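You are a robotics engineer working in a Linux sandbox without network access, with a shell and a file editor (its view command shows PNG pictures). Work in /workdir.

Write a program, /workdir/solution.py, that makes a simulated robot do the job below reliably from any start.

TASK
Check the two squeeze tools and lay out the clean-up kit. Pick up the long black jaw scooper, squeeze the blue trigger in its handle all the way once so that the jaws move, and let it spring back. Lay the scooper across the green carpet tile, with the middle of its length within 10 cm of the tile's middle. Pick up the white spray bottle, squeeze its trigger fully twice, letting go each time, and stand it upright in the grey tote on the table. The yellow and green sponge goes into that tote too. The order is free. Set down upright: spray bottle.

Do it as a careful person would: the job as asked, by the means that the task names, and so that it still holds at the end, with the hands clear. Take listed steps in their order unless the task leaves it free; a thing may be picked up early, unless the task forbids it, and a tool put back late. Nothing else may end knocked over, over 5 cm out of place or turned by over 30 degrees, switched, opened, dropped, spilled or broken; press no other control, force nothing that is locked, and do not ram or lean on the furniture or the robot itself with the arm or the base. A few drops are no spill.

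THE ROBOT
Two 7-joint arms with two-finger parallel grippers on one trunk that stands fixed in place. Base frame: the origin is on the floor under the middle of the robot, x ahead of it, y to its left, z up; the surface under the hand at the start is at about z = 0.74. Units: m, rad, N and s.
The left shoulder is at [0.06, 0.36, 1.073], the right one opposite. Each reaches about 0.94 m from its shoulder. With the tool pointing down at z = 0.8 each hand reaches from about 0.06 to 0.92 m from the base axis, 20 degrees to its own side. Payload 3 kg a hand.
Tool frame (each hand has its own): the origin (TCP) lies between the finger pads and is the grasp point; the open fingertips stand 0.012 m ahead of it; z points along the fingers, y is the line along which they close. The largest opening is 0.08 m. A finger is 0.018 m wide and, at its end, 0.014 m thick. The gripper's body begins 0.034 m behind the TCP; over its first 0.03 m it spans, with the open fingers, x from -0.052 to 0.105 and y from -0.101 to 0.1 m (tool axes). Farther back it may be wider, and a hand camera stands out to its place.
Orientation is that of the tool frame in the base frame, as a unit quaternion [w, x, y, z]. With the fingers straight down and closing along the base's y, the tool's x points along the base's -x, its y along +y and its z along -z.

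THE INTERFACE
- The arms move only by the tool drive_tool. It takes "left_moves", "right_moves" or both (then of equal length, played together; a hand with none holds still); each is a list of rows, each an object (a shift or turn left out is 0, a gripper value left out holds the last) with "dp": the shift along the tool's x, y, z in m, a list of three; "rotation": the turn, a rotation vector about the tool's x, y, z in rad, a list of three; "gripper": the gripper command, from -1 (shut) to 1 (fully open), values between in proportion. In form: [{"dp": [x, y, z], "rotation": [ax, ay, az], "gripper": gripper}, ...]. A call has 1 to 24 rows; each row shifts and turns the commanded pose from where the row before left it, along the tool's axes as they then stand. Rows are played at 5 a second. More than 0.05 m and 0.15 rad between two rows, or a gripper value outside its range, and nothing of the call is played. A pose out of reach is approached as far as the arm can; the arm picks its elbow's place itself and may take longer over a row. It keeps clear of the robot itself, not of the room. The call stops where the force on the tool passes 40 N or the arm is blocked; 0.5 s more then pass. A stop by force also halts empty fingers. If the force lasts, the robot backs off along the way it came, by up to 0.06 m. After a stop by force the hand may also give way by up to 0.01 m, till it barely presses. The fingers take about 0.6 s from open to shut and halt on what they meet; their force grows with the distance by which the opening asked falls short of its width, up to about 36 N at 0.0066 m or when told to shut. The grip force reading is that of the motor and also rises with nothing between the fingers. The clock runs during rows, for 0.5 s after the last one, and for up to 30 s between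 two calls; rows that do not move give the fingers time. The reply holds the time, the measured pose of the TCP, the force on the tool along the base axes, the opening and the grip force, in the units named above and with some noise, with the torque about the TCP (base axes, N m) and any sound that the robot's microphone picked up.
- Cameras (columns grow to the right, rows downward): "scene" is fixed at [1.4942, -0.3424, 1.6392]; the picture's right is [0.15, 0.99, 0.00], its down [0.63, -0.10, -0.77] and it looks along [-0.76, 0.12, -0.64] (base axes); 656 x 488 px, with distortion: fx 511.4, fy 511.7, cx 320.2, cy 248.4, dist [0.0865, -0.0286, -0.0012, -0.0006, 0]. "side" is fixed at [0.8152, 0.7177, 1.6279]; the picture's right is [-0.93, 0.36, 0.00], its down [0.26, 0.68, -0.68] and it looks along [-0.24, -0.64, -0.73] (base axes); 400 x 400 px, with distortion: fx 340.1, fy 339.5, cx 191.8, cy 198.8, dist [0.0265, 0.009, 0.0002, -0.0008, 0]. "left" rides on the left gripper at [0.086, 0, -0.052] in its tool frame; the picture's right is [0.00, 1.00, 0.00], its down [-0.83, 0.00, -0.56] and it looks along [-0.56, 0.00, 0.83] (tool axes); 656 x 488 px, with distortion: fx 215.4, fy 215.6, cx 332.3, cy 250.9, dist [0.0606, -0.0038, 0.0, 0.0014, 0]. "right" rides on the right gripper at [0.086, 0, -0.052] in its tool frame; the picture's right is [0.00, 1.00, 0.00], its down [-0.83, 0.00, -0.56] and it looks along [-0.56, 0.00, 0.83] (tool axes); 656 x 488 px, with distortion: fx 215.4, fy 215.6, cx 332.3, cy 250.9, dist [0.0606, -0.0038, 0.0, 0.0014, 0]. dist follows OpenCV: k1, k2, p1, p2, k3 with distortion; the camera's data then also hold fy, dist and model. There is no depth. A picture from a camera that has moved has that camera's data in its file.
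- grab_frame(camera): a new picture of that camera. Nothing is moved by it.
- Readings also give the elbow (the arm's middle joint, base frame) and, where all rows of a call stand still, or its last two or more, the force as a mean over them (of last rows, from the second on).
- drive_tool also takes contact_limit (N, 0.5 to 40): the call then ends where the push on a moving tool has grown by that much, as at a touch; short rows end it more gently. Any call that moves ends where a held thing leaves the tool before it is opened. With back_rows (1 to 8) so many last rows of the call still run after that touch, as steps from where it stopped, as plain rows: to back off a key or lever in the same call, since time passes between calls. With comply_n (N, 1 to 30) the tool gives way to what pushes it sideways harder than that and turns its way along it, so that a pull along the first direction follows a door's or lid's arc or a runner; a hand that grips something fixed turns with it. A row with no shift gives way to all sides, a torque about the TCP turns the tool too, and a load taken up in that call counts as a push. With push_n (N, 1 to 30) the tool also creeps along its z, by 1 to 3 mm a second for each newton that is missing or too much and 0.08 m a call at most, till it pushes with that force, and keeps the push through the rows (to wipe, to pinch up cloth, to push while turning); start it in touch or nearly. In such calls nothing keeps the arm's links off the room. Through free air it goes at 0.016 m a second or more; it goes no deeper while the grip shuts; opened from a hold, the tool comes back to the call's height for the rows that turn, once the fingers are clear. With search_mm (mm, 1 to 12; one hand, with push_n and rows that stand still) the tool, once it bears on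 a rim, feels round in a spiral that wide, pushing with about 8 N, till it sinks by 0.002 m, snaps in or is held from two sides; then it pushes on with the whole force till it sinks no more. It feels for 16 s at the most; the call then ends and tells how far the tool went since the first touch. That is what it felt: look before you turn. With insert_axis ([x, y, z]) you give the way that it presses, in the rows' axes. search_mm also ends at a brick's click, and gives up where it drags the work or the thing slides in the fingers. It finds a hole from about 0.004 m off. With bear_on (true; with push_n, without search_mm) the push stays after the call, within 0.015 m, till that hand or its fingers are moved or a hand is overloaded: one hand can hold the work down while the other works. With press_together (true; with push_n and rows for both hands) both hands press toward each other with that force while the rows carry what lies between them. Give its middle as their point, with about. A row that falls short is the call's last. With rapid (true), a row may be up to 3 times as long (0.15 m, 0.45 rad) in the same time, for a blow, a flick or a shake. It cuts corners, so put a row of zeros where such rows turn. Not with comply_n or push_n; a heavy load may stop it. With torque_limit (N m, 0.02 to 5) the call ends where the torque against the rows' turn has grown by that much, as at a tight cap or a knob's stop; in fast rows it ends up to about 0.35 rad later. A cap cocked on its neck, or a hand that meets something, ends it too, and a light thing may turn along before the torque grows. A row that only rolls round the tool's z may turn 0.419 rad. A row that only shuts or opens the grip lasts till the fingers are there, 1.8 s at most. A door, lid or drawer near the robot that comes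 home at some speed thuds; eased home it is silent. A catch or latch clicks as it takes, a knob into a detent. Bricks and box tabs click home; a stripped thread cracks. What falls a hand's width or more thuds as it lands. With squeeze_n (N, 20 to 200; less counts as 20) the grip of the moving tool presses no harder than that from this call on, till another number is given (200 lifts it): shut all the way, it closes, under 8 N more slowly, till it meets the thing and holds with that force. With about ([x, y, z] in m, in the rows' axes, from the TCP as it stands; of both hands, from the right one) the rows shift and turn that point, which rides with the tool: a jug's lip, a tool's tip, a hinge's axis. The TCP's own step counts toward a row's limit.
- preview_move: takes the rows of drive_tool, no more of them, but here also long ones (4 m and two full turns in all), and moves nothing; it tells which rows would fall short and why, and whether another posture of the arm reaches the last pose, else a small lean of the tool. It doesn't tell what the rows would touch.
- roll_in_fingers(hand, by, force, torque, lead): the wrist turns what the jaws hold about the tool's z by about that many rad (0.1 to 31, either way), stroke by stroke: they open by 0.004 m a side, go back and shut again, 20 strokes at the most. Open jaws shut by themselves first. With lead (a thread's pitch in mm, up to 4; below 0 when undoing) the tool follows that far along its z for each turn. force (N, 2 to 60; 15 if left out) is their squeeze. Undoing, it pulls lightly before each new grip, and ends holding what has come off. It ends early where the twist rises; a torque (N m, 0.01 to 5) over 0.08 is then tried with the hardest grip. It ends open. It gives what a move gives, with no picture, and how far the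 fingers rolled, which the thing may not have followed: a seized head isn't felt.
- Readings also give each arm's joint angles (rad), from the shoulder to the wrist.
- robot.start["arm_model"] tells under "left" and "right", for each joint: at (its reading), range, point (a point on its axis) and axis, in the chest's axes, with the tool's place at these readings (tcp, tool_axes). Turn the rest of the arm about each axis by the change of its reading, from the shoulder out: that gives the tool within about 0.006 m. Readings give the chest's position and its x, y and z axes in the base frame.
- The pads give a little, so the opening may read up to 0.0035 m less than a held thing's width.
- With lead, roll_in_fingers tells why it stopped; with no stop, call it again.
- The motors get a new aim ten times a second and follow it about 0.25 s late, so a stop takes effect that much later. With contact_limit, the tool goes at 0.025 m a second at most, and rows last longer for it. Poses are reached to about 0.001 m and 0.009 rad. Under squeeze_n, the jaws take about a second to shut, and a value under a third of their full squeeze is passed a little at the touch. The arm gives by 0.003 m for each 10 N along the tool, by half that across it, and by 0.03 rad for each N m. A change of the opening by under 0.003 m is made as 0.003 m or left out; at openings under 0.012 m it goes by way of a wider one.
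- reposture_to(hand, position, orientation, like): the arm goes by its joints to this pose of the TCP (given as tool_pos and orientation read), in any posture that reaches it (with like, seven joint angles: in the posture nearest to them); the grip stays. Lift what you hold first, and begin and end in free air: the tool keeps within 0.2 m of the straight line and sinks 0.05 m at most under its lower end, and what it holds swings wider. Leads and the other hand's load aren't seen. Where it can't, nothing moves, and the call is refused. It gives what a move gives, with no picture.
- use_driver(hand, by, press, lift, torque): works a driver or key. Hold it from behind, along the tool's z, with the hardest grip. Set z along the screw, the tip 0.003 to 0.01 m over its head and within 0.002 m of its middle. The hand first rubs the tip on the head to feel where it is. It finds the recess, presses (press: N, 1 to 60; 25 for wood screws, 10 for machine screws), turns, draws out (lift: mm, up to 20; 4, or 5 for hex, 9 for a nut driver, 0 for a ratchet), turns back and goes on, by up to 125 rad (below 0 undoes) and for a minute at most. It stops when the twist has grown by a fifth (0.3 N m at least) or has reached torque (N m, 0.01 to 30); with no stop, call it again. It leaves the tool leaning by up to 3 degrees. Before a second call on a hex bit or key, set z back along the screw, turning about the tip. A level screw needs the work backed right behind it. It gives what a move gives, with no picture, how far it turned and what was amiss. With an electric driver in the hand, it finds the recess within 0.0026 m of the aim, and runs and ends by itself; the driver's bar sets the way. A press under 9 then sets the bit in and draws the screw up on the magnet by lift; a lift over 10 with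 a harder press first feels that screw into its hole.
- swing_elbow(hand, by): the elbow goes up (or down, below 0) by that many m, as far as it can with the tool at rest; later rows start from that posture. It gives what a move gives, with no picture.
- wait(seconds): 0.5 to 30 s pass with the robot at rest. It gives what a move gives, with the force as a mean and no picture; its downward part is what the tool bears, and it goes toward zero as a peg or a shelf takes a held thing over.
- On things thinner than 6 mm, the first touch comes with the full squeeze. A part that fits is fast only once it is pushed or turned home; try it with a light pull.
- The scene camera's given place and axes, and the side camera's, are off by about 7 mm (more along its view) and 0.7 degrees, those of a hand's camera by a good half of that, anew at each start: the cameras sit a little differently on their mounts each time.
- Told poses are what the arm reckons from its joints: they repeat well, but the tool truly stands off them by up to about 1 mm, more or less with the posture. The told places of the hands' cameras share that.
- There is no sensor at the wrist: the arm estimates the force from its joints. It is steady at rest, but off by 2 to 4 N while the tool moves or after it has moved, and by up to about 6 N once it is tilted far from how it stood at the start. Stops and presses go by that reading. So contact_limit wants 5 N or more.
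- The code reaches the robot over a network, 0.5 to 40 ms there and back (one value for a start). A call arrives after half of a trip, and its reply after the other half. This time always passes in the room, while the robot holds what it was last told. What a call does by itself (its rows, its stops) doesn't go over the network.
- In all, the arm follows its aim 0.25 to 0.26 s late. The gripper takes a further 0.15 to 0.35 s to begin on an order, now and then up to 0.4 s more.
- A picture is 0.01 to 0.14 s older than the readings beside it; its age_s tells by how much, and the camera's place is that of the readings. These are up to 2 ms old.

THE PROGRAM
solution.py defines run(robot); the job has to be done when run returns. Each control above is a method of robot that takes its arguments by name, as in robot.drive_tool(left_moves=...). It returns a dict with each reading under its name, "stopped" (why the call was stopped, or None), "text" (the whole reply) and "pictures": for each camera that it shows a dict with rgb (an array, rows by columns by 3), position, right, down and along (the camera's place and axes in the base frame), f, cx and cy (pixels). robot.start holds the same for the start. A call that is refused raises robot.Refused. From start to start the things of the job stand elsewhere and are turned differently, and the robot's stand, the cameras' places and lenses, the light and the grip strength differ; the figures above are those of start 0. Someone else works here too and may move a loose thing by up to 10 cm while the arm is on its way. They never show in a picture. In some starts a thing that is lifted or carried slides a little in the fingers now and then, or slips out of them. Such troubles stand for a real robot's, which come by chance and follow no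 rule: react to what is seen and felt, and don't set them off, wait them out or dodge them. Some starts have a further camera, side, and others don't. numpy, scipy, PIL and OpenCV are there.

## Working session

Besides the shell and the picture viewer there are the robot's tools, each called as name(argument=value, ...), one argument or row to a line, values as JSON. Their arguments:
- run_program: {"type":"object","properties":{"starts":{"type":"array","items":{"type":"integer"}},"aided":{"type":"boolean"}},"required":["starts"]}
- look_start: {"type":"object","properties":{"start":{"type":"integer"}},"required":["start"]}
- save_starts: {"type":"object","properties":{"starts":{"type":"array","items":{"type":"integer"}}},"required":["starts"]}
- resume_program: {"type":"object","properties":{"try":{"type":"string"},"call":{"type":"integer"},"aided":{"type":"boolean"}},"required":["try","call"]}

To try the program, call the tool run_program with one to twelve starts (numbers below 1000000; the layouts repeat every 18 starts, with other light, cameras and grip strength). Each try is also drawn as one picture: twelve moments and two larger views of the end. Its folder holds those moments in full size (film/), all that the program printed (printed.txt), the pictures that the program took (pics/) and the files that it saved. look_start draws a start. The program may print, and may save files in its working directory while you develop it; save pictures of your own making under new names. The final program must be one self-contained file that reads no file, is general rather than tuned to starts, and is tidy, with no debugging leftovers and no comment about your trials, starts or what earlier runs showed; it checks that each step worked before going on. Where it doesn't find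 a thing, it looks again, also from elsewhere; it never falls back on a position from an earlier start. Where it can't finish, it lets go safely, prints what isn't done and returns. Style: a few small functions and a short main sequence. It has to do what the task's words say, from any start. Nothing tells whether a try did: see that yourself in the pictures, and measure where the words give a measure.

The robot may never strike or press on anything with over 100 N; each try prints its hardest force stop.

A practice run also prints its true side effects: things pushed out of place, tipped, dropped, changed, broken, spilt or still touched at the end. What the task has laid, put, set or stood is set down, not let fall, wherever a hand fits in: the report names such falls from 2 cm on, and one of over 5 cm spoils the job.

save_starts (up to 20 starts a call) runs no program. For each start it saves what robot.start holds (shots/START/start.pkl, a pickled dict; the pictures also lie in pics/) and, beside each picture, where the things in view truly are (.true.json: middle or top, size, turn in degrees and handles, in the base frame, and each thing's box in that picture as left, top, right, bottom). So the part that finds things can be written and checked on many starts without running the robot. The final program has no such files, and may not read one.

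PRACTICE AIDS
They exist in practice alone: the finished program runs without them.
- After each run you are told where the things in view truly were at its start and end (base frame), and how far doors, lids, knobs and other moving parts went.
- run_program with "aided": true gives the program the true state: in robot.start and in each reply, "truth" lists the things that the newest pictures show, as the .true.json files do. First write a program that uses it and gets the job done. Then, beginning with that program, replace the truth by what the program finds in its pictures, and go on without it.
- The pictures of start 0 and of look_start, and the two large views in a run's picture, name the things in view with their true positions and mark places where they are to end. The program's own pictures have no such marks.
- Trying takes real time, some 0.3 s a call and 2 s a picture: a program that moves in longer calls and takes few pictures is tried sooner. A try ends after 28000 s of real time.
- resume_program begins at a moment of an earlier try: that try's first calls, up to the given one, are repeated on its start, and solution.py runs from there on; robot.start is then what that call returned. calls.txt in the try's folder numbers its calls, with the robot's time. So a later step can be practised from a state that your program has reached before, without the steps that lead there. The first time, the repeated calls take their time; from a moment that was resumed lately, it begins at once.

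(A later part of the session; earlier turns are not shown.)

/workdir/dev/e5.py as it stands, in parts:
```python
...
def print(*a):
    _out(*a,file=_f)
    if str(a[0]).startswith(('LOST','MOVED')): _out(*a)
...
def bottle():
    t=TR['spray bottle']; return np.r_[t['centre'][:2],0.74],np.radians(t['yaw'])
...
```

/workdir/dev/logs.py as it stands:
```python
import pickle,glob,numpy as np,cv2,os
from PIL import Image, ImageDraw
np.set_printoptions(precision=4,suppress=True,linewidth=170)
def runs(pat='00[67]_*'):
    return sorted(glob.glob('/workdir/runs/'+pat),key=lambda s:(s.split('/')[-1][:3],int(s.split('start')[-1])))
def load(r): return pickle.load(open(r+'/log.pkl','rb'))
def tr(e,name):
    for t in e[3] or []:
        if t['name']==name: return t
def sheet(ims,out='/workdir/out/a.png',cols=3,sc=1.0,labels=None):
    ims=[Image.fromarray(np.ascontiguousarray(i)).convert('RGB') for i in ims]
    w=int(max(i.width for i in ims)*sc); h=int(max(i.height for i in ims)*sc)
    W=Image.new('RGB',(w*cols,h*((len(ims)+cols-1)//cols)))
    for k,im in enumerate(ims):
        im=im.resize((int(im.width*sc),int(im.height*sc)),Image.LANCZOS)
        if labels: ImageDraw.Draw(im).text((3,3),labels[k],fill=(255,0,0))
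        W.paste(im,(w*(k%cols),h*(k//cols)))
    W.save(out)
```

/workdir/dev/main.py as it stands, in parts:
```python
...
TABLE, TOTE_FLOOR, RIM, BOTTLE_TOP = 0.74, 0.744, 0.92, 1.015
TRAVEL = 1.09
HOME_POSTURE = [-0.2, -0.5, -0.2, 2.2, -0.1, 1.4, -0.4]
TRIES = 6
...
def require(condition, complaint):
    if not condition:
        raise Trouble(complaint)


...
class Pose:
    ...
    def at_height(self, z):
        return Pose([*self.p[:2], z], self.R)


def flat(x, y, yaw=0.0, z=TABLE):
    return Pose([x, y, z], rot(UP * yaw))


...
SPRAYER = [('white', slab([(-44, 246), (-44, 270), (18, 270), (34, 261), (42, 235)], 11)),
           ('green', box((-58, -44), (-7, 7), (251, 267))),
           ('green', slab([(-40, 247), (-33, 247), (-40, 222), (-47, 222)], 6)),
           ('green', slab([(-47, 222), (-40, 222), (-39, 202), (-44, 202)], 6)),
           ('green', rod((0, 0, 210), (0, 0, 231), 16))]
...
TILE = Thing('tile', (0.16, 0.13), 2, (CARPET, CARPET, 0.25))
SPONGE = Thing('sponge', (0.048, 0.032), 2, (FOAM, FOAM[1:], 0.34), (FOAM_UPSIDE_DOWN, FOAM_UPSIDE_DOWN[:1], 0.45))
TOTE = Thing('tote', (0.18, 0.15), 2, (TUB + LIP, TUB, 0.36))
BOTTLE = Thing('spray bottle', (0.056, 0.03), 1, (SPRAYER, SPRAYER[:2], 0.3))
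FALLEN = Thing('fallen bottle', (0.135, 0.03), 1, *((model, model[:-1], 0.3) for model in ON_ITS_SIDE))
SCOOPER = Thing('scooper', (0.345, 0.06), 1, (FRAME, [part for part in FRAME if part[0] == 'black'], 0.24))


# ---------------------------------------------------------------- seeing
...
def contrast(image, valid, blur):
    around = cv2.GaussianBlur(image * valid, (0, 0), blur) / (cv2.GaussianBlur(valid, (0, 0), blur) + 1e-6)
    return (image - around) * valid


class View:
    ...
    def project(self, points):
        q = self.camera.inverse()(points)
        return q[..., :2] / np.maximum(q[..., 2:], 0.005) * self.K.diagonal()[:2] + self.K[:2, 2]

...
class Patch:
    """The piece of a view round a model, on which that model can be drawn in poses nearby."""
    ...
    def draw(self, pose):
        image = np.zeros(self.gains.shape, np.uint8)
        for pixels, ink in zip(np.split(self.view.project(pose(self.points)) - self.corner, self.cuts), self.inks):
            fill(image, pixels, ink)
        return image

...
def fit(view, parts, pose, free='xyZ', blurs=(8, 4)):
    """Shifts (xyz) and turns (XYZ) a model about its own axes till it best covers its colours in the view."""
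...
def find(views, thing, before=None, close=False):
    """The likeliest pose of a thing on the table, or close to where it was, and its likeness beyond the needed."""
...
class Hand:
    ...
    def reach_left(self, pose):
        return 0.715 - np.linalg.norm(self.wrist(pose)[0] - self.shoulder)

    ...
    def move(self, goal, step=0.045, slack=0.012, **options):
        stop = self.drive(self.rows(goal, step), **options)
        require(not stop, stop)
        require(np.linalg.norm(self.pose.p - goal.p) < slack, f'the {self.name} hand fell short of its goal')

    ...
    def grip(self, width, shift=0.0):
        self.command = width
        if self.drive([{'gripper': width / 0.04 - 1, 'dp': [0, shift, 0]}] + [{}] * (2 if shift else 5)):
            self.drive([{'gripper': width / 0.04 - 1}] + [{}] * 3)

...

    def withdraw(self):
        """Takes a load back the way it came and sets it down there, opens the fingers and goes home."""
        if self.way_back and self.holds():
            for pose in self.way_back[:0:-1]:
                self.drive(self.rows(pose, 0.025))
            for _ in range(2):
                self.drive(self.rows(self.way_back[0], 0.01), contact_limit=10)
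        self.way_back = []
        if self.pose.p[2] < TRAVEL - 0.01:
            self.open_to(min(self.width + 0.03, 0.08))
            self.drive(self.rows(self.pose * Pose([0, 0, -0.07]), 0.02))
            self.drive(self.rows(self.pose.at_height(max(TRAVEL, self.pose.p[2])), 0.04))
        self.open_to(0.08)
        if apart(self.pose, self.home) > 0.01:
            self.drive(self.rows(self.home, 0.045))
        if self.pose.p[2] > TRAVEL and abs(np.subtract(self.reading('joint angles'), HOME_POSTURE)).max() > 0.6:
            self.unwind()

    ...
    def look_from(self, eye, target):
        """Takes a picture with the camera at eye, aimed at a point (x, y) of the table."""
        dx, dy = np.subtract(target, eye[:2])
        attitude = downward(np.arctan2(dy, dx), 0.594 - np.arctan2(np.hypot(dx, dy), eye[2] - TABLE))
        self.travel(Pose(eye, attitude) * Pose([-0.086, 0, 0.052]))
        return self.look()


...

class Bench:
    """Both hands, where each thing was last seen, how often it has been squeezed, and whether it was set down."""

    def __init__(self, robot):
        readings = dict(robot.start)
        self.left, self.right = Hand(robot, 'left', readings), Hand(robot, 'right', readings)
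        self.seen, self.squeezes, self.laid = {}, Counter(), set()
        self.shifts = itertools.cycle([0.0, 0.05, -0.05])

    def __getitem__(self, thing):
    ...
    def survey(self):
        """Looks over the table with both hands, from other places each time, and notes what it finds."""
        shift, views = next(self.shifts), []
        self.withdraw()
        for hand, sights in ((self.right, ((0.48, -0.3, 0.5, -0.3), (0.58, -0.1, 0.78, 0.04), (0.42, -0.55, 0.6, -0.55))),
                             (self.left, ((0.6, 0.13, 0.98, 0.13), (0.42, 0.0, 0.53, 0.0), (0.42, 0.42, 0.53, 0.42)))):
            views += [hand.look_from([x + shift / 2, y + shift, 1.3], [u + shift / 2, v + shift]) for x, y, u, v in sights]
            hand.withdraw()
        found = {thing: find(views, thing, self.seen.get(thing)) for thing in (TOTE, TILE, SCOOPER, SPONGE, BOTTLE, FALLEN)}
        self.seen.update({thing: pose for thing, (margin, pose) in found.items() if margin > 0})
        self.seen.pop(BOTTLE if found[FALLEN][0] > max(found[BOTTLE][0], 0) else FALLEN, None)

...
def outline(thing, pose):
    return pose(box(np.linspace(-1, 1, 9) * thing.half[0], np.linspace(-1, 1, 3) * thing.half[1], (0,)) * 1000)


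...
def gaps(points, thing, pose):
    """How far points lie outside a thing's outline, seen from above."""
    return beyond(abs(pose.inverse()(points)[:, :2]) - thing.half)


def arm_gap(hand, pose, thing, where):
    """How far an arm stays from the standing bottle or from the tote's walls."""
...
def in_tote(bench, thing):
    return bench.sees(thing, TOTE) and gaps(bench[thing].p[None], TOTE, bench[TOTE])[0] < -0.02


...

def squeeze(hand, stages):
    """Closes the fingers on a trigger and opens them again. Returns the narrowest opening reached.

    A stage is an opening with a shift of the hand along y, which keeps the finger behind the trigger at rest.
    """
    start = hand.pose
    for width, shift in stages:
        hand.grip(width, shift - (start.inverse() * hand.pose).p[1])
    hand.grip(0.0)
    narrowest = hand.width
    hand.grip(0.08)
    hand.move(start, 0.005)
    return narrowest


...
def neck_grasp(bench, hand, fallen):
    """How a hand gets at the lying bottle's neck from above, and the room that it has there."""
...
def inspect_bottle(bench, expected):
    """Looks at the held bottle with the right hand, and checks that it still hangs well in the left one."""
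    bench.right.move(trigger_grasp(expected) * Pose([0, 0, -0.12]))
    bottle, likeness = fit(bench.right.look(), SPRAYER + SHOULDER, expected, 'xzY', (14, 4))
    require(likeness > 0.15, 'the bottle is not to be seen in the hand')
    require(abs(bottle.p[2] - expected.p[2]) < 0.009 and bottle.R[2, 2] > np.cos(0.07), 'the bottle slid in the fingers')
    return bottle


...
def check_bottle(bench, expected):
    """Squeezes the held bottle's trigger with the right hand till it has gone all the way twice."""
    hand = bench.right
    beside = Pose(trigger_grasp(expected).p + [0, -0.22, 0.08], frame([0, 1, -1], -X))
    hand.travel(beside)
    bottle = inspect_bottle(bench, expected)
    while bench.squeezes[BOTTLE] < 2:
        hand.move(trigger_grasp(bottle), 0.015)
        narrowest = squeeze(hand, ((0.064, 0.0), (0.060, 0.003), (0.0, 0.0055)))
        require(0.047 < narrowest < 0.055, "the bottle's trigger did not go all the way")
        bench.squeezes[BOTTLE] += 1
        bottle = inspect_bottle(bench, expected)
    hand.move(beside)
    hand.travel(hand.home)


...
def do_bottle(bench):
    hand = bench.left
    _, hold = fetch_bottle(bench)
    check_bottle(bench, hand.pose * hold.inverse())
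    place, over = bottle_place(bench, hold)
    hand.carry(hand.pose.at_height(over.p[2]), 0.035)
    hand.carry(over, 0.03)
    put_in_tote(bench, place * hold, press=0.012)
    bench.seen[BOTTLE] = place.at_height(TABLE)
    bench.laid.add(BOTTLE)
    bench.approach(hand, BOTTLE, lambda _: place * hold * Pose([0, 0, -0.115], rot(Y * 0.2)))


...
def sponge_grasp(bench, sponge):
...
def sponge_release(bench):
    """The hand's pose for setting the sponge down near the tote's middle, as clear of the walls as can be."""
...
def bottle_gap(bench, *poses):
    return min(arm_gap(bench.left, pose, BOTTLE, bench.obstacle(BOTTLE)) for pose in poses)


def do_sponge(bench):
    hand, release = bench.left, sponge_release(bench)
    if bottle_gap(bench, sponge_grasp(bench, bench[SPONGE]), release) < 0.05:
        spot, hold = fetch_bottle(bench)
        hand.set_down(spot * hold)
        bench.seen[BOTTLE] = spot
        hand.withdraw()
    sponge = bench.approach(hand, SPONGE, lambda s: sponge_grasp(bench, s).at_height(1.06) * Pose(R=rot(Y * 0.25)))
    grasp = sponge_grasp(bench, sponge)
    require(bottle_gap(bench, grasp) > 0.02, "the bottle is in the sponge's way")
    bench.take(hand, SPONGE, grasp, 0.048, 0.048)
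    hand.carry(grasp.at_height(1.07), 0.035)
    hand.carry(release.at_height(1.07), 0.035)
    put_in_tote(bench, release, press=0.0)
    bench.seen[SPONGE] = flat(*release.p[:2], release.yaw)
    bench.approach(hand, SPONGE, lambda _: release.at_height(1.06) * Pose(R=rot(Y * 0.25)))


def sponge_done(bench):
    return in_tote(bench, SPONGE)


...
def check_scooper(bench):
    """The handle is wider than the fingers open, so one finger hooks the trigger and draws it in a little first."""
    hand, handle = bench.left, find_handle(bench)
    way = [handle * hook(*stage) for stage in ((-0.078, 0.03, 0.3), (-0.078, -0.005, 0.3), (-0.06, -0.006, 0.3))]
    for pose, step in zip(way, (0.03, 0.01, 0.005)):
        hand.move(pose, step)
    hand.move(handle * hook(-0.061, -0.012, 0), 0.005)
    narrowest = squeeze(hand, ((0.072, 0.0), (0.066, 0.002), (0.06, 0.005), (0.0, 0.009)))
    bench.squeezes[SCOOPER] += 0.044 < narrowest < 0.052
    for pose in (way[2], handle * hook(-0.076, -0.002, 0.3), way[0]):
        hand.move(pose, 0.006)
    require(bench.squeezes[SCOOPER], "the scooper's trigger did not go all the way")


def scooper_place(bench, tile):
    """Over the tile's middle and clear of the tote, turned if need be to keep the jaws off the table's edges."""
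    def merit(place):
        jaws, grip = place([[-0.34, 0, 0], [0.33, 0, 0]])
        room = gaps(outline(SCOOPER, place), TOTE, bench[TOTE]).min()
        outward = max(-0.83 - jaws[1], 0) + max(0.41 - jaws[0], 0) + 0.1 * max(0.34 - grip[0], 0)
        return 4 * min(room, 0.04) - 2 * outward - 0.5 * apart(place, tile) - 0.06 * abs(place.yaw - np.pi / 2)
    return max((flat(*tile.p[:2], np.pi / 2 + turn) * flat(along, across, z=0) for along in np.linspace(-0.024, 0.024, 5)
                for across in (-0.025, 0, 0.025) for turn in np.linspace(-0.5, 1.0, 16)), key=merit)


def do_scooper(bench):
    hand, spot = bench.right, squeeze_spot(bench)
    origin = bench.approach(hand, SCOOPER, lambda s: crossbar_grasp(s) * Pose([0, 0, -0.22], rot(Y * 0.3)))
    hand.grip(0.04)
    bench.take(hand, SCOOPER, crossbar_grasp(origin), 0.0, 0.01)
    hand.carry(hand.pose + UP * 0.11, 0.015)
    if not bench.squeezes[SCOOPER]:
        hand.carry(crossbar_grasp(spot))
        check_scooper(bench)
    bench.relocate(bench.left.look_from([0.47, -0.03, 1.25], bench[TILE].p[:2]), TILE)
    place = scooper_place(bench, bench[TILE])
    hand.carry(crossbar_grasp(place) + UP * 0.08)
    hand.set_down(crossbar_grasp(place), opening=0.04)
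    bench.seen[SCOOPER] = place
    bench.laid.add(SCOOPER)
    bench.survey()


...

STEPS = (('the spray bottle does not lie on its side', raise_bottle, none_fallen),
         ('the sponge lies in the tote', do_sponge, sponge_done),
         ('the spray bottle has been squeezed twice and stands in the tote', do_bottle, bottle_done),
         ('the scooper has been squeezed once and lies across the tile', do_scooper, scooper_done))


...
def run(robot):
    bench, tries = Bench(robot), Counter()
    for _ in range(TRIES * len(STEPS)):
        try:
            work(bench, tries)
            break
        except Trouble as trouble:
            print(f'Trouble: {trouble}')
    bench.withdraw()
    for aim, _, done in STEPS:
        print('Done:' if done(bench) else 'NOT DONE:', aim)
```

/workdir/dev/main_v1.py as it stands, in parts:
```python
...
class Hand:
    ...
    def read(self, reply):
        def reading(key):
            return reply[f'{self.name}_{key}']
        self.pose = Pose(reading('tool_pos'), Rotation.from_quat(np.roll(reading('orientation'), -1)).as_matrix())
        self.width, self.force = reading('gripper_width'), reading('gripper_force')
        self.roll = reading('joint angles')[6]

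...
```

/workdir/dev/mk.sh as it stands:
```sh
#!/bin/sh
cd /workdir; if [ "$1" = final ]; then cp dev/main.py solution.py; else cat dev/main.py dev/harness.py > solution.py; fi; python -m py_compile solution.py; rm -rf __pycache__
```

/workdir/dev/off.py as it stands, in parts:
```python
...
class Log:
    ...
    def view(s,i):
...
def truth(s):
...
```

View /workdir/runs/022_start36/film.png

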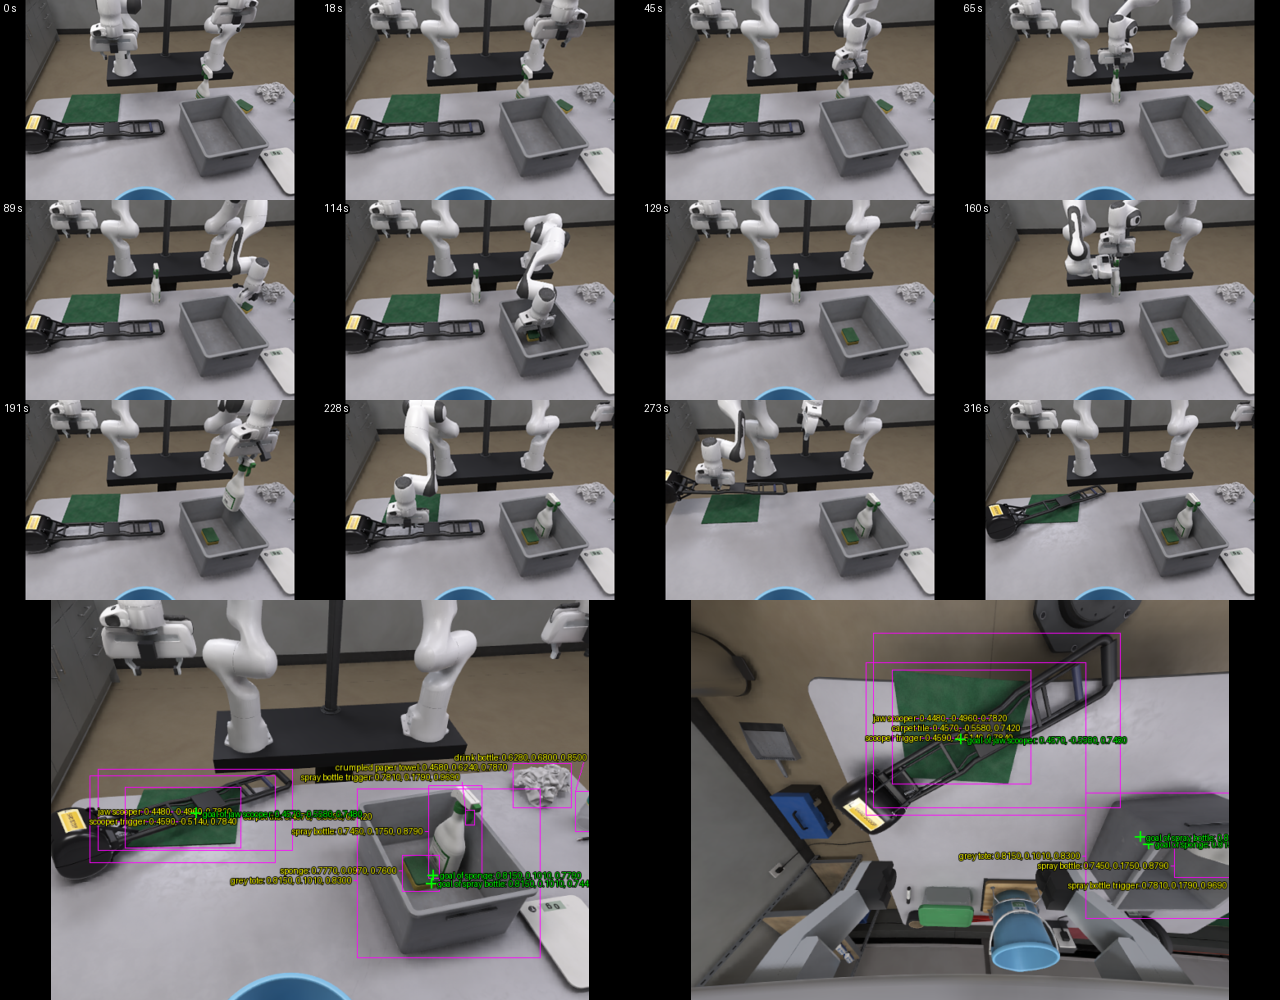

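```bash
cd /workdir; cp dev/main.py dev/main_v3.py
python - <<'E'
p='dev/main.py'; s=open(p).read()
def rep(a,b):
    global s
    assert s.count(a)==1,(s.count(a),a); s=s.replace(a,b)
rep('''def squeeze(hand, stages):
    """Closes the fingers on a trigger and opens them again. Returns the narrowest opening reached.

    A stage is an opening with a shift of the hand along y, which keeps the finger behind the trigger at rest.
    """
''','''def squeeze(bench, hand, thing, stages, full):
    """Closes the fingers on a trigger and opens them again. It counts if they came to the opening called full.

    A stage is an opening with a shift of the hand along y, which keeps the finger behind the trigger at rest.
    """
''')
rep('''    narrowest = hand.width
    hand.grip(0.08)
    hand.move(start, 0.005)
    return narrowest
''','''    all_the_way = abs(hand.width - full) < 0.004
    bench.squeezes[thing] += all_the_way
    hand.grip(0.08)
    hand.move(start, 0.005)
    return all_the_way
''')
rep('''        narrowest = squeeze(hand, ((0.064, 0.0), (0.060, 0.003), (0.0, 0.0055)))
        require(0.047 < narrowest < 0.055, "the bottle's trigger did not go all the way")
        bench.squeezes[BOTTLE] += 1
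''','''        all_the_way = squeeze(bench, hand, BOTTLE, ((0.064, 0.0), (0.060, 0.003), (0.0, 0.0055)), full=0.051)
        require(all_the_way, "the bottle's trigger did not go all the way")
''')
rep('''    narrowest = squeeze(hand, ((0.072, 0.0), (0.066, 0.002), (0.06, 0.005), (0.0, 0.009)))
    bench.squeezes[SCOOPER] += 0.044 < narrowest < 0.052
''','''    all_the_way = squeeze(bench, hand, SCOOPER, ((0.072, 0.0), (0.066, 0.002), (0.06, 0.005), (0.0, 0.009)), full=0.048)
''')
rep('''    require(bench.squeezes[SCOOPER], "the scooper's trigger''','''    require(all_the_way, "the scooper's trigger''')
# things set down
rep('''    def withdraw(self):
        for hand in sorted(''','''    def note_laid(self, thing, pose):
        self.seen[thing] = pose
        self.laid.add(thing)

    def withdraw(self):
        for hand in sorted(''')
rep('''    bench.seen[BOTTLE] = place.at_height(TABLE)
    bench.laid.add(BOTTLE)
''','''    bench.note_laid(BOTTLE, place.at_height(TABLE))
''')
rep('''    bench.seen[SCOOPER] = place
    bench.laid.add(SCOOPER)
''','''    bench.note_laid(SCOOPER, place)
''')
rep('''    bench.seen[SPONGE] = flat(*release.p[:2], release.yaw)
''','''    bench.note_laid(SPONGE, flat(*release.p[:2], release.yaw))
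''')
rep('''def sponge_done(bench):
    return in_tote(bench, SPONGE)
''','''def sponge_done(bench):
    return SPONGE in bench.laid and in_tote(bench, SPONGE)
''')
rep('''    require(bottle_gap(bench, grasp) > 0.02, "the bottle is in the sponge's way")
''','''    require(bottle_gap(bench, grasp) > 0.02, "the bottle is in the sponge's way")
    require(arm_gap(hand, grasp, TOTE, bench[TOTE]) > -0.02, "the tote's wall is in the sponge's way")
''')
rep('''        except Trouble as trouble:''','''        except (Trouble, robot.Refused) as trouble:''')
rep('''    for aim, _, done in STEPS:
        print('Done:' if done(bench) else 'NOT DONE:', aim)
''','''    undone = [aim for aim, _, done in STEPS if not done(bench)]
    print('NOT DONE: ' + '; '.join(undone) if undone else 'The job is done.')
''')
rep('''STEPS = (('the spray bottle does not lie on its side', raise_bottle, none_fallen),
         ('the sponge lies in the tote', do_sponge, sponge_done),
         ('the spray bottle has been squeezed twice and stands in the tote', do_bottle, bottle_done),
         ('the scooper has been squeezed once and lies across the tile', do_scooper, scooper_done))
''','''STEPS = (('standing the fallen spray bottle up', raise_bottle, none_fallen),
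         ('putting the sponge into the tote', do_sponge, sponge_done),
         ('squeezing the spray bottle twice and standing it in the tote', do_bottle, bottle_done),
         ('squeezing the scooper once and laying it across the tile', do_scooper, scooper_done))
''')
open(p,'w').write(s)
E
awk 'length>120{print FILENAME": "FNR": "length}' dev/main.py
cat > dev/t_sp.py <<'E'
from off import *
import types
rng=np.random.default_rng(1)
for s in range(18):
    st=pickle.load(open(f'/workdir/shots/{s}/start.pkl','rb')); b=Bench(types.SimpleNamespace(start=st)); b.seen=truth(s)
    g=sponge_grasp(b,b[SPONGE]); r=sponge_release(b)
    worst=[]
    for a in np.arange(8)*np.pi/4:
        sp=b[SPONGE]+np.array([np.cos(a),np.sin(a),0])*.1
        if gaps(outline(SPONGE,sp),TOTE,b[TOTE]).min()<0: continue
        gg=sponge_grasp(b,sp); worst.append(min(arm_gap(b.left,gg,TOTE,b[TOTE]),b.left.reach_left(gg)))
    print(s,'grasp gap %.3f release gap %.3f'%(arm_gap(b.left,g,TOTE,b[TOTE]),arm_gap(b.left,r,TOTE,b[TOTE])),'moved:',np.sort(worst)[:3].round(3))
E
cd dev; python t_sp.py; grep -h 'squeeze>grip' ../runs/022_*/log.txt ../runs/017_*/log.txt | grep -E 'g(1[5-9]|[2-4][0-9]) ' | sed -E 's/.*(check_[a-z]+).* w(0\.[0-9]{3}).*/\1 \2/' | sort | uniq -c
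```

```text
dev/main.py: 541: 122
dev/main.py: 543: 123
dev/main.py: 545: 124
dev/main.py: 725: 121
dev/main.py: 891: 121
0 grasp gap 0.064 release gap 0.024 moved: [-0.018 -0.01   0.035]
1 grasp gap 0.158 release gap 0.045 moved: [0.06  0.074 0.104]
2 grasp gap 0.182 release gap 0.015 moved: [0.083 0.111 0.122]
3 grasp gap 0.188 release gap 0.018 moved: [0.096 0.105 0.16 ]
4 grasp gap 0.036 release gap 0.041 moved: [-0.016  0.006  0.021]
5 grasp gap 0.065 release gap 0.041 moved: [-0.011  0.031  0.035]
6 grasp gap 0.081 release gap 0.037 moved: [0.017 0.021 0.08 ]
7 grasp gap 0.204 release gap 0.029 moved: [0.104 0.13  0.137]
8 grasp gap 0.053 release gap 0.036 moved: [0.026 0.034 0.102]
9 grasp gap 0.050 release gap 0.032 moved: [-0.042 -0.01   0.014]
10 grasp gap 0.035 release gap 0.041 moved: [-0.037 -0.021  0.021]
11 grasp gap 0.070 release gap 0.031 moved: [0.002 0.007 0.067]
12 grasp gap 0.039 release gap 0.045 moved: [-0.027 -0.01   0.022]
13 grasp gap 0.019 release gap 0.039 moved: [0.007 0.046 0.065]
14 grasp gap 0.176 release gap 0.028 moved: [0.076 0.104 0.106]
15 grasp gap 0.024 release gap 0.033 moved: [-0.047  0.017  0.024]
16 grasp gap 0.009 release gap 0.037 moved: [0.002 0.016 0.074]
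17 grasp gap 0.035 release gap 0.031 moved: [-0.065 -0.036 -0.036]
     15 check_bottle 0.052
     77 check_bottle 0.053
      1 check_bottle 0.054
     20 check_scooper 0.048
     28 check_scooper 0.049
      3 check_scooper 0.062
      1 check_scooper 0.063
```

```bash
cd /workdir; python - <<'E'
p='dev/main.py'; s=open(p).read()
def rep(a,b):
    global s
    assert s.count(a)==1,(s.count(a),a); s=s.replace(a,b)
i=s.index("        shift, views = next(self.shifts), []"); j=s.index("        self.seen.update({thing: pose for thing")
s=s[:i]+'''        shift, views = next(self.shifts) * np.array([0.5, 1]), []
        self.withdraw()
        for hand in (self.right, self.left):
            views += [hand.look_from([*(eye + shift), 1.3], target + shift) for eye, target in LOOKOUTS[hand.name]]
            hand.withdraw()
        found = {thing: find(views, thing, self.seen.get(thing)) for thing in THINGS}
'''+s[j:]
rep('''class Bench:
''','''# Where each hand holds its camera for a survey, and the point of the table that it aims at.
LOOKOUTS = {'right': (((0.48, -0.3), (0.5, -0.3)), ((0.58, -0.1), (0.78, 0.04)), ((0.42, -0.55), (0.6, -0.55))),
            'left': (((0.6, 0.13), (0.98, 0.13)), ((0.42, 0.0), (0.53, 0.0)), ((0.42, 0.42), (0.53, 0.42)))}


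class Bench:
''')
rep('''if part[0] == 'black'], 0.24))
''','''if part[0] == 'black'], 0.24))
THINGS = (TOTE, TILE, SCOOPER, SPONGE, BOTTLE, FALLEN)
''')
rep('''    require(abs(bottle.p[2] - expected.p[2]) < 0.009 and bottle.R[2, 2] > np.cos(0.07), 'the bottle slid in the fingers')
''','''    upright = bottle.R[2, 2] > np.cos(0.07)
    require(upright and abs(bottle.p[2] - expected.p[2]) < 0.009, 'the bottle slid in the fingers')
''')
rep('''    all_the_way = squeeze(bench, hand, SCOOPER, ((0.072, 0.0), (0.066, 0.002), (0.06, 0.005), (0.0, 0.009)), full=0.048)
''','''    stages = ((0.072, 0.0), (0.066, 0.002), (0.06, 0.005), (0.0, 0.009))
    all_the_way = squeeze(bench, hand, SCOOPER, stages, full=0.048)
''')
rep('''    return max((flat(*tile.p[:2], np.pi / 2 + turn) * flat(along, across, z=0) for along in np.linspace(-0.024, 0.024, 5)
                for across in (-0.025, 0, 0.025) for turn in np.linspace(-0.5, 1.0, 16)), key=merit)
''','''    choices = itertools.product(np.linspace(-0.024, 0.024, 5), (-0.025, 0, 0.025), np.linspace(-0.5, 1.0, 16))
    return max((flat(*tile.p[:2], np.pi / 2 + turn) * flat(x, y, z=0) for x, y, turn in choices), key=merit)
''')
rep('''        outward = max(-0.83 - jaws[1], 0) + max(0.41 - jaws[0], 0) + 0.1 * max(0.34 - grip[0], 0)
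''','''        outward = max(RIGHT_LIMIT - jaws[1], 0) + max(NEAR_LIMIT + 0.07 - jaws[0], 0) + max(NEAR_LIMIT - grip[0], 0) / 10
''')
rep("TRAVEL = 1.09\n","NEAR_LIMIT, RIGHT_LIMIT = 0.34, -0.83  # x and y up to which the table can be relied on\nTRAVEL = 1.09  # a height at which the hands clear all things\n")
open(p,'w').write(s)
E
awk 'length>120{print FILENAME": "FNR": "length}' dev/main.py; sed -n '/^class Bench/,/^def outline/p' dev/main.py | head -50; sed -n '/^def neck_grasp/,/^def none_fallen/p;/^def scooper_place/,$p' dev/main.py
```

```text
dev/main.py: 897: 121
class Bench:
    """Both hands, where each thing was last seen, how often it has been squeezed, and whether it was set down."""

    def __init__(self, robot):
        readings = dict(robot.start)
        self.left, self.right = Hand(robot, 'left', readings), Hand(robot, 'right', readings)
        self.seen, self.squeezes, self.laid = {}, Counter(), set()
        self.shifts = itertools.cycle([0.0, 0.05, -0.05])

    def __getitem__(self, thing):
        require(thing in self.seen, f'the {thing.name} is not to be seen')
        return self.seen[thing]

    def sees(self, *things):
        return all(thing in self.seen for thing in things)

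    def obstacle(self, thing):
        """Where a thing is to be kept clear of; far off, if it is not on the table."""
        return self.seen.get(thing, flat(9, 9))

    def survey(self):
        """Looks over the table with both hands, from other places each time, and notes what it finds."""
        shift, views = next(self.shifts) * np.array([0.5, 1]), []
        self.withdraw()
        for hand in (self.right, self.left):
            views += [hand.look_from([*(eye + shift), 1.3], target + shift) for eye, target in LOOKOUTS[hand.name]]
            hand.withdraw()
        found = {thing: find(views, thing, self.seen.get(thing)) for thing in THINGS}
        self.seen.update({thing: pose for thing, (margin, pose) in found.items() if margin > 0})
        self.seen.pop(BOTTLE if found[FALLEN][0] > max(found[BOTTLE][0], 0) else FALLEN, None)

    def relocate(self, view, thing):
        """Finds a thing again close to where it was, and tells whether it has stayed there."""
        before = self[thing]
        margin, now = find([view], thing, self.seen.pop(thing), close=True)
        require(margin > 0, f'the {thing.name} is not where it seemed to be')
        self.seen[thing] = now
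        return apart(now, before) < 0.02 and abs(wrap(thing.sides * (now.yaw - before.yaw))) < 0.3

    def approach(self, hand, thing, viewpoint):
        """Brings a hand over a thing, till the thing is seen from there where it was expected."""
        for _ in range(3):
            hand.travel(viewpoint(self[thing]))
            if self.relocate(hand.look(), thing):
                return self[thing]
        raise Trouble(f'the {thing.name} does not stay in place')

    def take(self, hand, thing, grasp, width, expected):
        self.seen.pop(thing)
        self.laid.discard(thing)
def neck_grasp(bench, hand, fallen):
    """How a hand gets at the lying bottle's neck from above, and the room that it has there."""
    def pose(yaw, pitch, lean):
        return fallen * Pose(UP * 0.029, rot(X * lean) @ downward(yaw, pitch)) * Pose([0, 0, -0.008 * abs(lean)])

    def room(grasp):
        return min(arm_gap(hand, grasp, TOTE, bench[TOTE]), hand.reach_left(grasp) + 0.005, hand.roll_left(grasp) / 10)

    def merit(choice):
        return min(room(pose(*choice)), 0.02) + 0.001 * choice[0] - 0.01 * choice[1] - 0.02 * abs(choice[2])
    grasp = pose(*max(itertools.product((np.pi, 0), (0, 0.2), np.linspace(-0.5, 0.5, 9)), key=merit))
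    return grasp, room(grasp)


def raise_bottle(bench):
    """Stands a fallen bottle up again. Held by the neck, it tips till its head bears on the gripper."""
    hand = max((bench.left, bench.right), key=lambda h: min(neck_grasp(bench, h, bench[FALLEN])[1], 0.01))
    for distance in (0.3, 0.18):
        require(neck_grasp(bench, hand, bench[FALLEN])[1] > -0.005, 'no hand can get at the fallen bottle')
        bench.approach(hand, FALLEN, lambda f: neck_grasp(bench, hand, f)[0] * Pose([0, 0, -distance]))
    fallen = bench[FALLEN]
    grasp = neck_grasp(bench, hand, fallen)[0]
    toward = np.sign(grasp.R[:, 0] @ fallen.R[:, 0])

    def over(spot, height, turn=1.25 + 0.1 * toward):
        heading = hand.bearing(spot) + hand.side * (np.pi + 0.4 if toward > 0 else -1.1)
        return Pose([*spot.p[:2], height], downward(heading, toward * turn))

    def backed_off(pose):
        return pose + unit(pose.R[:, 2] * [1, 1, 0]) * -0.08

    def room_for(spot):
        release = over(spot, TABLE + NECK_HEIGHT - 0.015)
        return min(arm_gap(hand, pose, TOTE, bench[TOTE]) for pose in (release, backed_off(release)))
    spot = free_spot(bench, room_for, -0.16 * hand.side)
    hand.grip(0.046)
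    bench.take(hand, FALLEN, grasp, 0.0, 0.029)
    for pose in (grasp.at_height(1.06), over(spot, 1.06, 0), over(spot, 1.06)):
        hand.carry(pose, slack=0.04)
    hand.set_down(over(spot, TABLE + NECK_HEIGHT), opening=0.043)
    for opening in (0.055, 0.08):
        hand.move(hand.pose + UP * -0.005)
        hand.grip(opening)
    hand.move(hand.pose + UP * -0.005)
    hand.move(backed_off(hand.pose), 0.01)
    bench.survey()


def none_fallen(bench):
def scooper_place(bench, tile):
    """Over the tile's middle and clear of the tote, turned if need be to keep the jaws off the table's edges."""
    def merit(place):
        jaws, grip = place([[-0.34, 0, 0], [0.33, 0, 0]])
        room = gaps(outline(SCOOPER, place), TOTE, bench[TOTE]).min()
        outward = max(RIGHT_LIMIT - jaws[1], 0) + max(NEAR_LIMIT + 0.07 - jaws[0], 0) + max(NEAR_LIMIT - grip[0], 0) / 10
        return 4 * min(room, 0.04) - 2 * outward - 0.5 * apart(place, tile) - 0.06 * abs(place.yaw - np.pi / 2)
    choices = itertools.product(np.linspace(-0.024, 0.024, 5), (-0.025, 0, 0.025), np.linspace(-0.5, 1.0, 16))
    return max((flat(*tile.p[:2], np.pi / 2 + turn) * flat(x, y, z=0) for x, y, turn in choices), key=merit)


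def do_scooper(bench):
    hand, spot = bench.right, squeeze_spot(bench)
    origin = bench.approach(hand, SCOOPER, lambda s: crossbar_grasp(s) * Pose([0, 0, -0.22], rot(Y * 0.3)))
    hand.grip(0.04)
    bench.take(hand, SCOOPER, crossbar_grasp(origin), 0.0, 0.01)
    hand.carry(hand.pose + UP * 0.11, 0.015)
    if not bench.squeezes[SCOOPER]:
        hand.carry(crossbar_grasp(spot))
        check_scooper(bench)
    bench.relocate(bench.left.look_from([0.47, -0.03, 1.25], bench[TILE].p[:2]), TILE)
    place = scooper_place(bench, bench[TILE])
    hand.carry(crossbar_grasp(place) + UP * 0.08)
    hand.set_down(crossbar_grasp(place), opening=0.04)
    bench.note_laid(SCOOPER, place)
    bench.survey()


def scooper_done(bench):
    centred = bench.sees(SCOOPER, TILE) and apart(bench[SCOOPER], bench[TILE]) < 0.05
    return bench.squeezes[SCOOPER] and SCOOPER in bench.laid and centred


# ---------------------------------------------------------------- the job

STEPS = (('standing the fallen spray bottle up', raise_bottle, none_fallen),
         ('putting the sponge into the tote', do_sponge, sponge_done),
         ('squeezing the spray bottle twice and standing it in the tote', do_bottle, bottle_done),
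         ('squeezing the scooper once and laying it across the tile', do_scooper, scooper_done))


def work(bench, tries):
    """Does the steps whose results are not to be seen yet, each a few times at most."""
    bench.survey()
    while due := [step for _, step, done in STEPS if not done(bench) and tries[step] < TRIES]:
        tries[due[0]] += 1
        due[0](bench)
        bench.withdraw()


def run(robot):
    bench, tries = Bench(robot), Counter()
    for _ in range(TRIES * len(STEPS)):
        try:
            work(bench, tries)
            break
        except (Trouble, robot.Refused) as trouble:
            print(f'Trouble: {trouble}')
    bench.withdraw()
    undone = [aim for aim, _, done in STEPS if not done(bench)]
    print('NOT DONE: ' + '; '.join(undone) if undone else 'The job is done.')
```

```bash
cd /workdir; python - <<'E'
p='dev/main.py'; s=open(p).read()
def rep(a,b):
    global s
    assert s.count(a)==1,(s.count(a),a); s=s.replace(a,b)
rep('''        outward = max(RIGHT_LIMIT - jaws[1], 0) + max(NEAR_LIMIT + 0.07 - jaws[0], 0) + max(NEAR_LIMIT - grip[0], 0) / 10
''','''        overhangs = [RIGHT_LIMIT - jaws[1], NEAR_LIMIT + 0.07 - jaws[0], (NEAR_LIMIT - grip[0]) / 10]
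        outward = np.maximum(overhangs, 0).sum()
''')
rep('''    fallen = bench[FALLEN]
    grasp = neck_grasp(bench, hand, fallen)[0]
    toward = np.sign(grasp.R[:, 0] @ fallen.R[:, 0])

    def over(''','''    grasp = neck_grasp(bench, hand, bench[FALLEN])[0]
    toward = np.sign(grasp.R[:, 0] @ bench[FALLEN].R[:, 0])

    def over(''')
open(p,'w').write(s)
import glob,re,collections,numpy as np
D=collections.defaultdict(list)
for f in glob.glob('runs/022_*/log.txt')+[g for g in glob.glob('runs/017_*/log.txt') if 'start30' not in g]:
    last=''
    for l in open(f):
        m=re.search(r'find ([a-z ]+) \[.*margin (-?[\d.]+) q ([\d.-]+) other ([\d.-]+)',l)
        if m: D[m[1],'survey' if 'survey' in last else re.sub(r'.*(do_[a-z]+).*?(put_in_tote|approach|look_from).*',r'\1 \2',last.strip())[-28:]].append((float(m[2]),float(m[3]),float(m[4]),f[5:16]))
        elif ' pic ' in l: last=l
for k,v in sorted(D.items()):
    a=np.array([x[:3] for x in v]); print(k,len(v),'margin low',np.sort(a[:,0])[:4],'max',a[:,0].max(),'q-other low',np.sort(a[:,1]-a[:,2])[:3].round(2))
E
```

```text
('fallen bottle', 'survey') 57 margin low [-0.18 -0.17 -0.16 -0.16] max -0.09 q-other low [0. 0. 0.]
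('scooper', 'do_scooper approach') 25 margin low [0.15 0.16 0.17 0.18] max 0.34 q-other low [0.17 0.18 0.19]
('scooper', 'survey') 57 margin low [0.14 0.14 0.15 0.15] max 0.32 q-other low [0.24 0.25 0.25]
('sponge', 'do_sponge approach') 46 margin low [0.05 0.06 0.07 0.08] max 0.38 q-other low [0.14 0.16 0.19]
('sponge', 'survey') 57 margin low [-0.07 -0.02 -0.    0.03] max 0.29 q-other low [0.   0.07 0.09]
('spray bottle', 'do_bottle approach') 53 margin low [0.   0.04 0.06 0.11] max 0.39 q-other low [0.05 0.07 0.09]
('spray bottle', 'do_sponge approach') 10 margin low [0.15 0.17 0.2  0.23] max 0.3 q-other low [0.2  0.26 0.27]
('spray bottle', 'survey') 57 margin low [0.02 0.03 0.03 0.04] max 0.38 q-other low [0.   0.05 0.06]
('tile', 'do_scooper look_from') 24 margin low [0.26 0.27 0.28 0.3 ] max 0.4 q-other low [0.12 0.14 0.15]
('tile', 'survey') 57 margin low [0.23 0.25 0.25 0.26] max 0.4 q-other low [0.09 0.14 0.14]
('tote', 'do_bottle put_in_tote') 23 margin low [-0.05  0.    0.01  0.02] max 0.21 q-other low [0.03 0.04 0.05]
('tote', 'do_sponge put_in_tote') 23 margin low [-0.11 -0.07 -0.05 -0.04] max 0.22 q-other low [-0.03 -0.02 -0.01]
('tote', 'survey') 57 margin low [0.08 0.09 0.09 0.1 ] max 0.2 q-other low [0.15 0.15 0.15]
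```

```bash
cd /workdir; grep -B1 -H -E 'find spray bottle.*margin (0\.(0[0-9]|1[0-2])|-)' runs/022_*/log.txt runs/017_start{7,11,12,19,22,23,24,25,27,28,31}/log.txt | grep -vE '^--|find sponge' | sed -E 's/ +/ /g; s/runs.//; s/.log.txt.//; s/work>//' | cut -c1-110; grep -H -E 'find sponge.*margin (0\.0[0-4]|-)' runs/022_*/log.txt runs/017_*/log.txt | sed -E 's/ +/ /g; s/runs.//; s/.log.txt.//' | cut -c1-110; cat dev/t_v4.py
```

```text
022_start32 25.8 find spray bottle [0.446 0.229] -42 margin 0.07 q 0.37 other 0.28
022_start34 80.6 find spray bottle [ 0.424 -0.217] 15 margin 0.10 q 0.40 other 0.25
022_start34 228.1 find spray bottle [ 0.42 -0.157] 180 margin 0.04 q 0.34 other 0.20
022_start36 25.7 find spray bottle [0.497 0.133] 14 margin 0.03 q 0.33 other 0.20
022_start37 24.4 find spray bottle [ 0.464 -0.036] -97 margin 0.04 q 0.34 other 0.26
022_start38 133.7 find spray bottle [ 0.421 -0.162] -157 margin 0.03 q 0.33 other 0.27
022_start40 23.5 find spray bottle [ 0.454 -0.047] 140 margin 0.11 q 0.41 other 0.31
022_start41 84.5 #37 pic 9 left do_bottle>fetch_bottle>approach>look
022_start41 84.5 find spray bottle [0.32 0.15] 106 moved 0.003 margin 0.06 q 0.26 other 0.19
022_start41 130.1 #62 pic 16 left do_bottle>fetch_bottle>approach>look
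022_start41 130.1 find spray bottle [0.318 0.152] 106 moved 0.002 margin 0.04 q 0.24 other 0.15
022_start43 24.4 find spray bottle [ 0.375 -0.002] 71 margin 0.09 q 0.39 other 0.22
017_start12 29.7 find spray bottle [ 0.459 -0.106] 124 margin 0.08 q 0.38 other 0.29
017_start12 80.4 #39 pic 9 left do_bottle>fetch_bottle>approach>look
017_start12 80.4 find spray bottle [ 0.46 -0.104] 124 moved 0.003 margin 0.00 q 0.20 other 0.15
017_start19 32.4 find spray bottle [ 0.465 -0.034] -97 margin 0.02 q 0.32 other 0.27
017_start25 31.7 find spray bottle [ 0.377 -0.003] 71 margin 0.12 q 0.42 other 0.25
017_start28 31.6 find spray bottle [0.447 0.113] 20 margin 0.06 q 0.36 other 0.29
017_start28 148.2 find spray bottle [ 0.423 -0.158] -179 margin 0.04 q 0.34 other 0.34
017_start31 115.7 #55 pic 15 left do_bottle>fetch_bottle>approach>look
017_start31 115.7 find spray bottle [0.295 0.097] 128 moved 0.003 margin 0.11 q 0.32 other 0.14
022_start39 271.6 find sponge [0.823 0.162] 79 moved 0.005 margin -0.00 q 0.30 other 0.18
017_start11 347.6 find sponge [0.814 0.128] 90 moved 0.002 margin 0.03 q 0.33 other 0.26
017_start25 296.7 find sponge [0.835 0.183] -7 moved 0.012 margin 0.03 q 0.34 other 0.14
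017_start31 33.1 find sponge [0.522 0.369] 125 margin -0.02 q 0.32 other 0.23
017_start7 361.1 find sponge [0.825 0.176] 87 moved 0.002 margin -0.07 q 0.23 other 0.23
import pickle,sys
from logs import *
L=pickle.load(open('/workdir/runs/%s/log.pkl'%sys.argv[1],'rb'))
ids=[int(i) for i in sys.argv[2:]] or range(len(L))
sheet([L[i][2]['rgb'] for i in ids],sc=0.8)
```

```bash
cd /workdir/dev; sed -n 20,50p off.py; cat > t_low.py <<'E'
from off import *
ims=[]
for name,i,x,y,yaw in (('017_start12',9,.46,-.104,124),('022_start41',9,.32,.15,106),('022_start41',16,.318,.152,106),('017_start31',15,.295,.097,128)):
    L=Log(name); v=L.view(i); p,q=fit(v,SPRAYER,flat(x,y,np.radians(yaw)),blurs=(4,))
    P=Patch(v,SPRAYER,p,4); drawn=np.float32(P.draw(p))/255
    ideal=np.dstack([contrast(l,P.valid,P.blur) for l in drawn.transpose(2,0,1)]); f,s=(ideal*P.gains).sum((0,1)),abs(ideal).sum((0,1))
    print(name,q,f/s,s,v.white)
    pic=L.L[i][2]; rgb=cv2.undistort(pic['rgb'],v.K,np.array(pic['dist'])); c=v.project(p([[0,0,.25]]))[0].astype(int)
    crop=lambda im: cv2.resize(np.ascontiguousarray(im[max(c[1]-70,0):c[1]+90,c[0]-80:c[0]+80]),(320,320))
    o=rgb.copy()
    for col,pts in SPRAYER: cv2.polylines(o,[cv2.convexHull(np.int32(v.project(p(pts))))],True,(255,0,0),1)
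    ims.append(np.vstack([crop(rgb),crop(o)]))
cv2.imwrite('../out/a.png',np.hstack(ims)[...,::-1])
E
python t_low.py
```

```text
        class RR:
            def grab_frame(_,camera): return {'pictures':{camera:pic}}
        h.robot=RR(); v=h.look(); v.pic=pic; v.tool=h.pose; s.cache[i]=v; return v
    def idx(s,pat): return [i for i,e in enumerate(s.L) if re.search(pat,e[7])]
def und(v): return cv2.undistort(np.ascontiguousarray(v.pic['rgb']),v.K,np.array(v.pic['dist']))
def overlay(v,parts,pose,im=None,col=(255,0,0)):
    im=und(v) if im is None else im
    for c,p in parts: cv2.polylines(im,[cv2.convexHull(np.int32(np.clip(v.project(pose(p)),-3000,3000)*16))],True,col,1,cv2.LINE_AA,4)
    return im
import json
def truth(s):
    th={}
    for f in glob.glob(f'/workdir/shots/{s%18}/pics/*.true.json'):
        for t in json.load(open(f))['things']: th[t['name']]=t
    o={}
    for T,n in((TOTE,'grey tote'),(TILE,'carpet tile'),(BOTTLE,'spray bottle')): o[T]=flat(*th[n]['centre'][:2],np.radians(th[n]['yaw']))
    o[SCOOPER]=flat(th['jaw scooper']['centre'][0]+.001,th['jaw scooper']['centre'][1]-.04,np.radians(92))
    c=np.array(th['sponge']['corners']); d=sorted([c[1]-c[0],c[2]-c[1]],key=np.linalg.norm)[1]; o[SPONGE]=flat(*th['sponge']['centre'][:2],np.arctan2(d[1],d[0]))
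    return o
def ok(T,a,b,tol=.02): return apart(a,b)<tol and abs(wrap(T.sides*(a.yaw-b.yaw)))/T.sides<.25
017_start12 0.18241125 [0.14  0.249] [236.238 770.929] [118.381 105.653 100.016]
022_start41 0.25316066 [0.508 0.224] [215.517 794.495] [163.722 161.014 167.248]
022_start41 0.24267426 [0.455 0.217] [226.574 798.147] [163.722 161.014 167.248]
017_start31 0.324415 [0.487 0.303] [255.704 775.507] [141.405 135.74  137.139]
```

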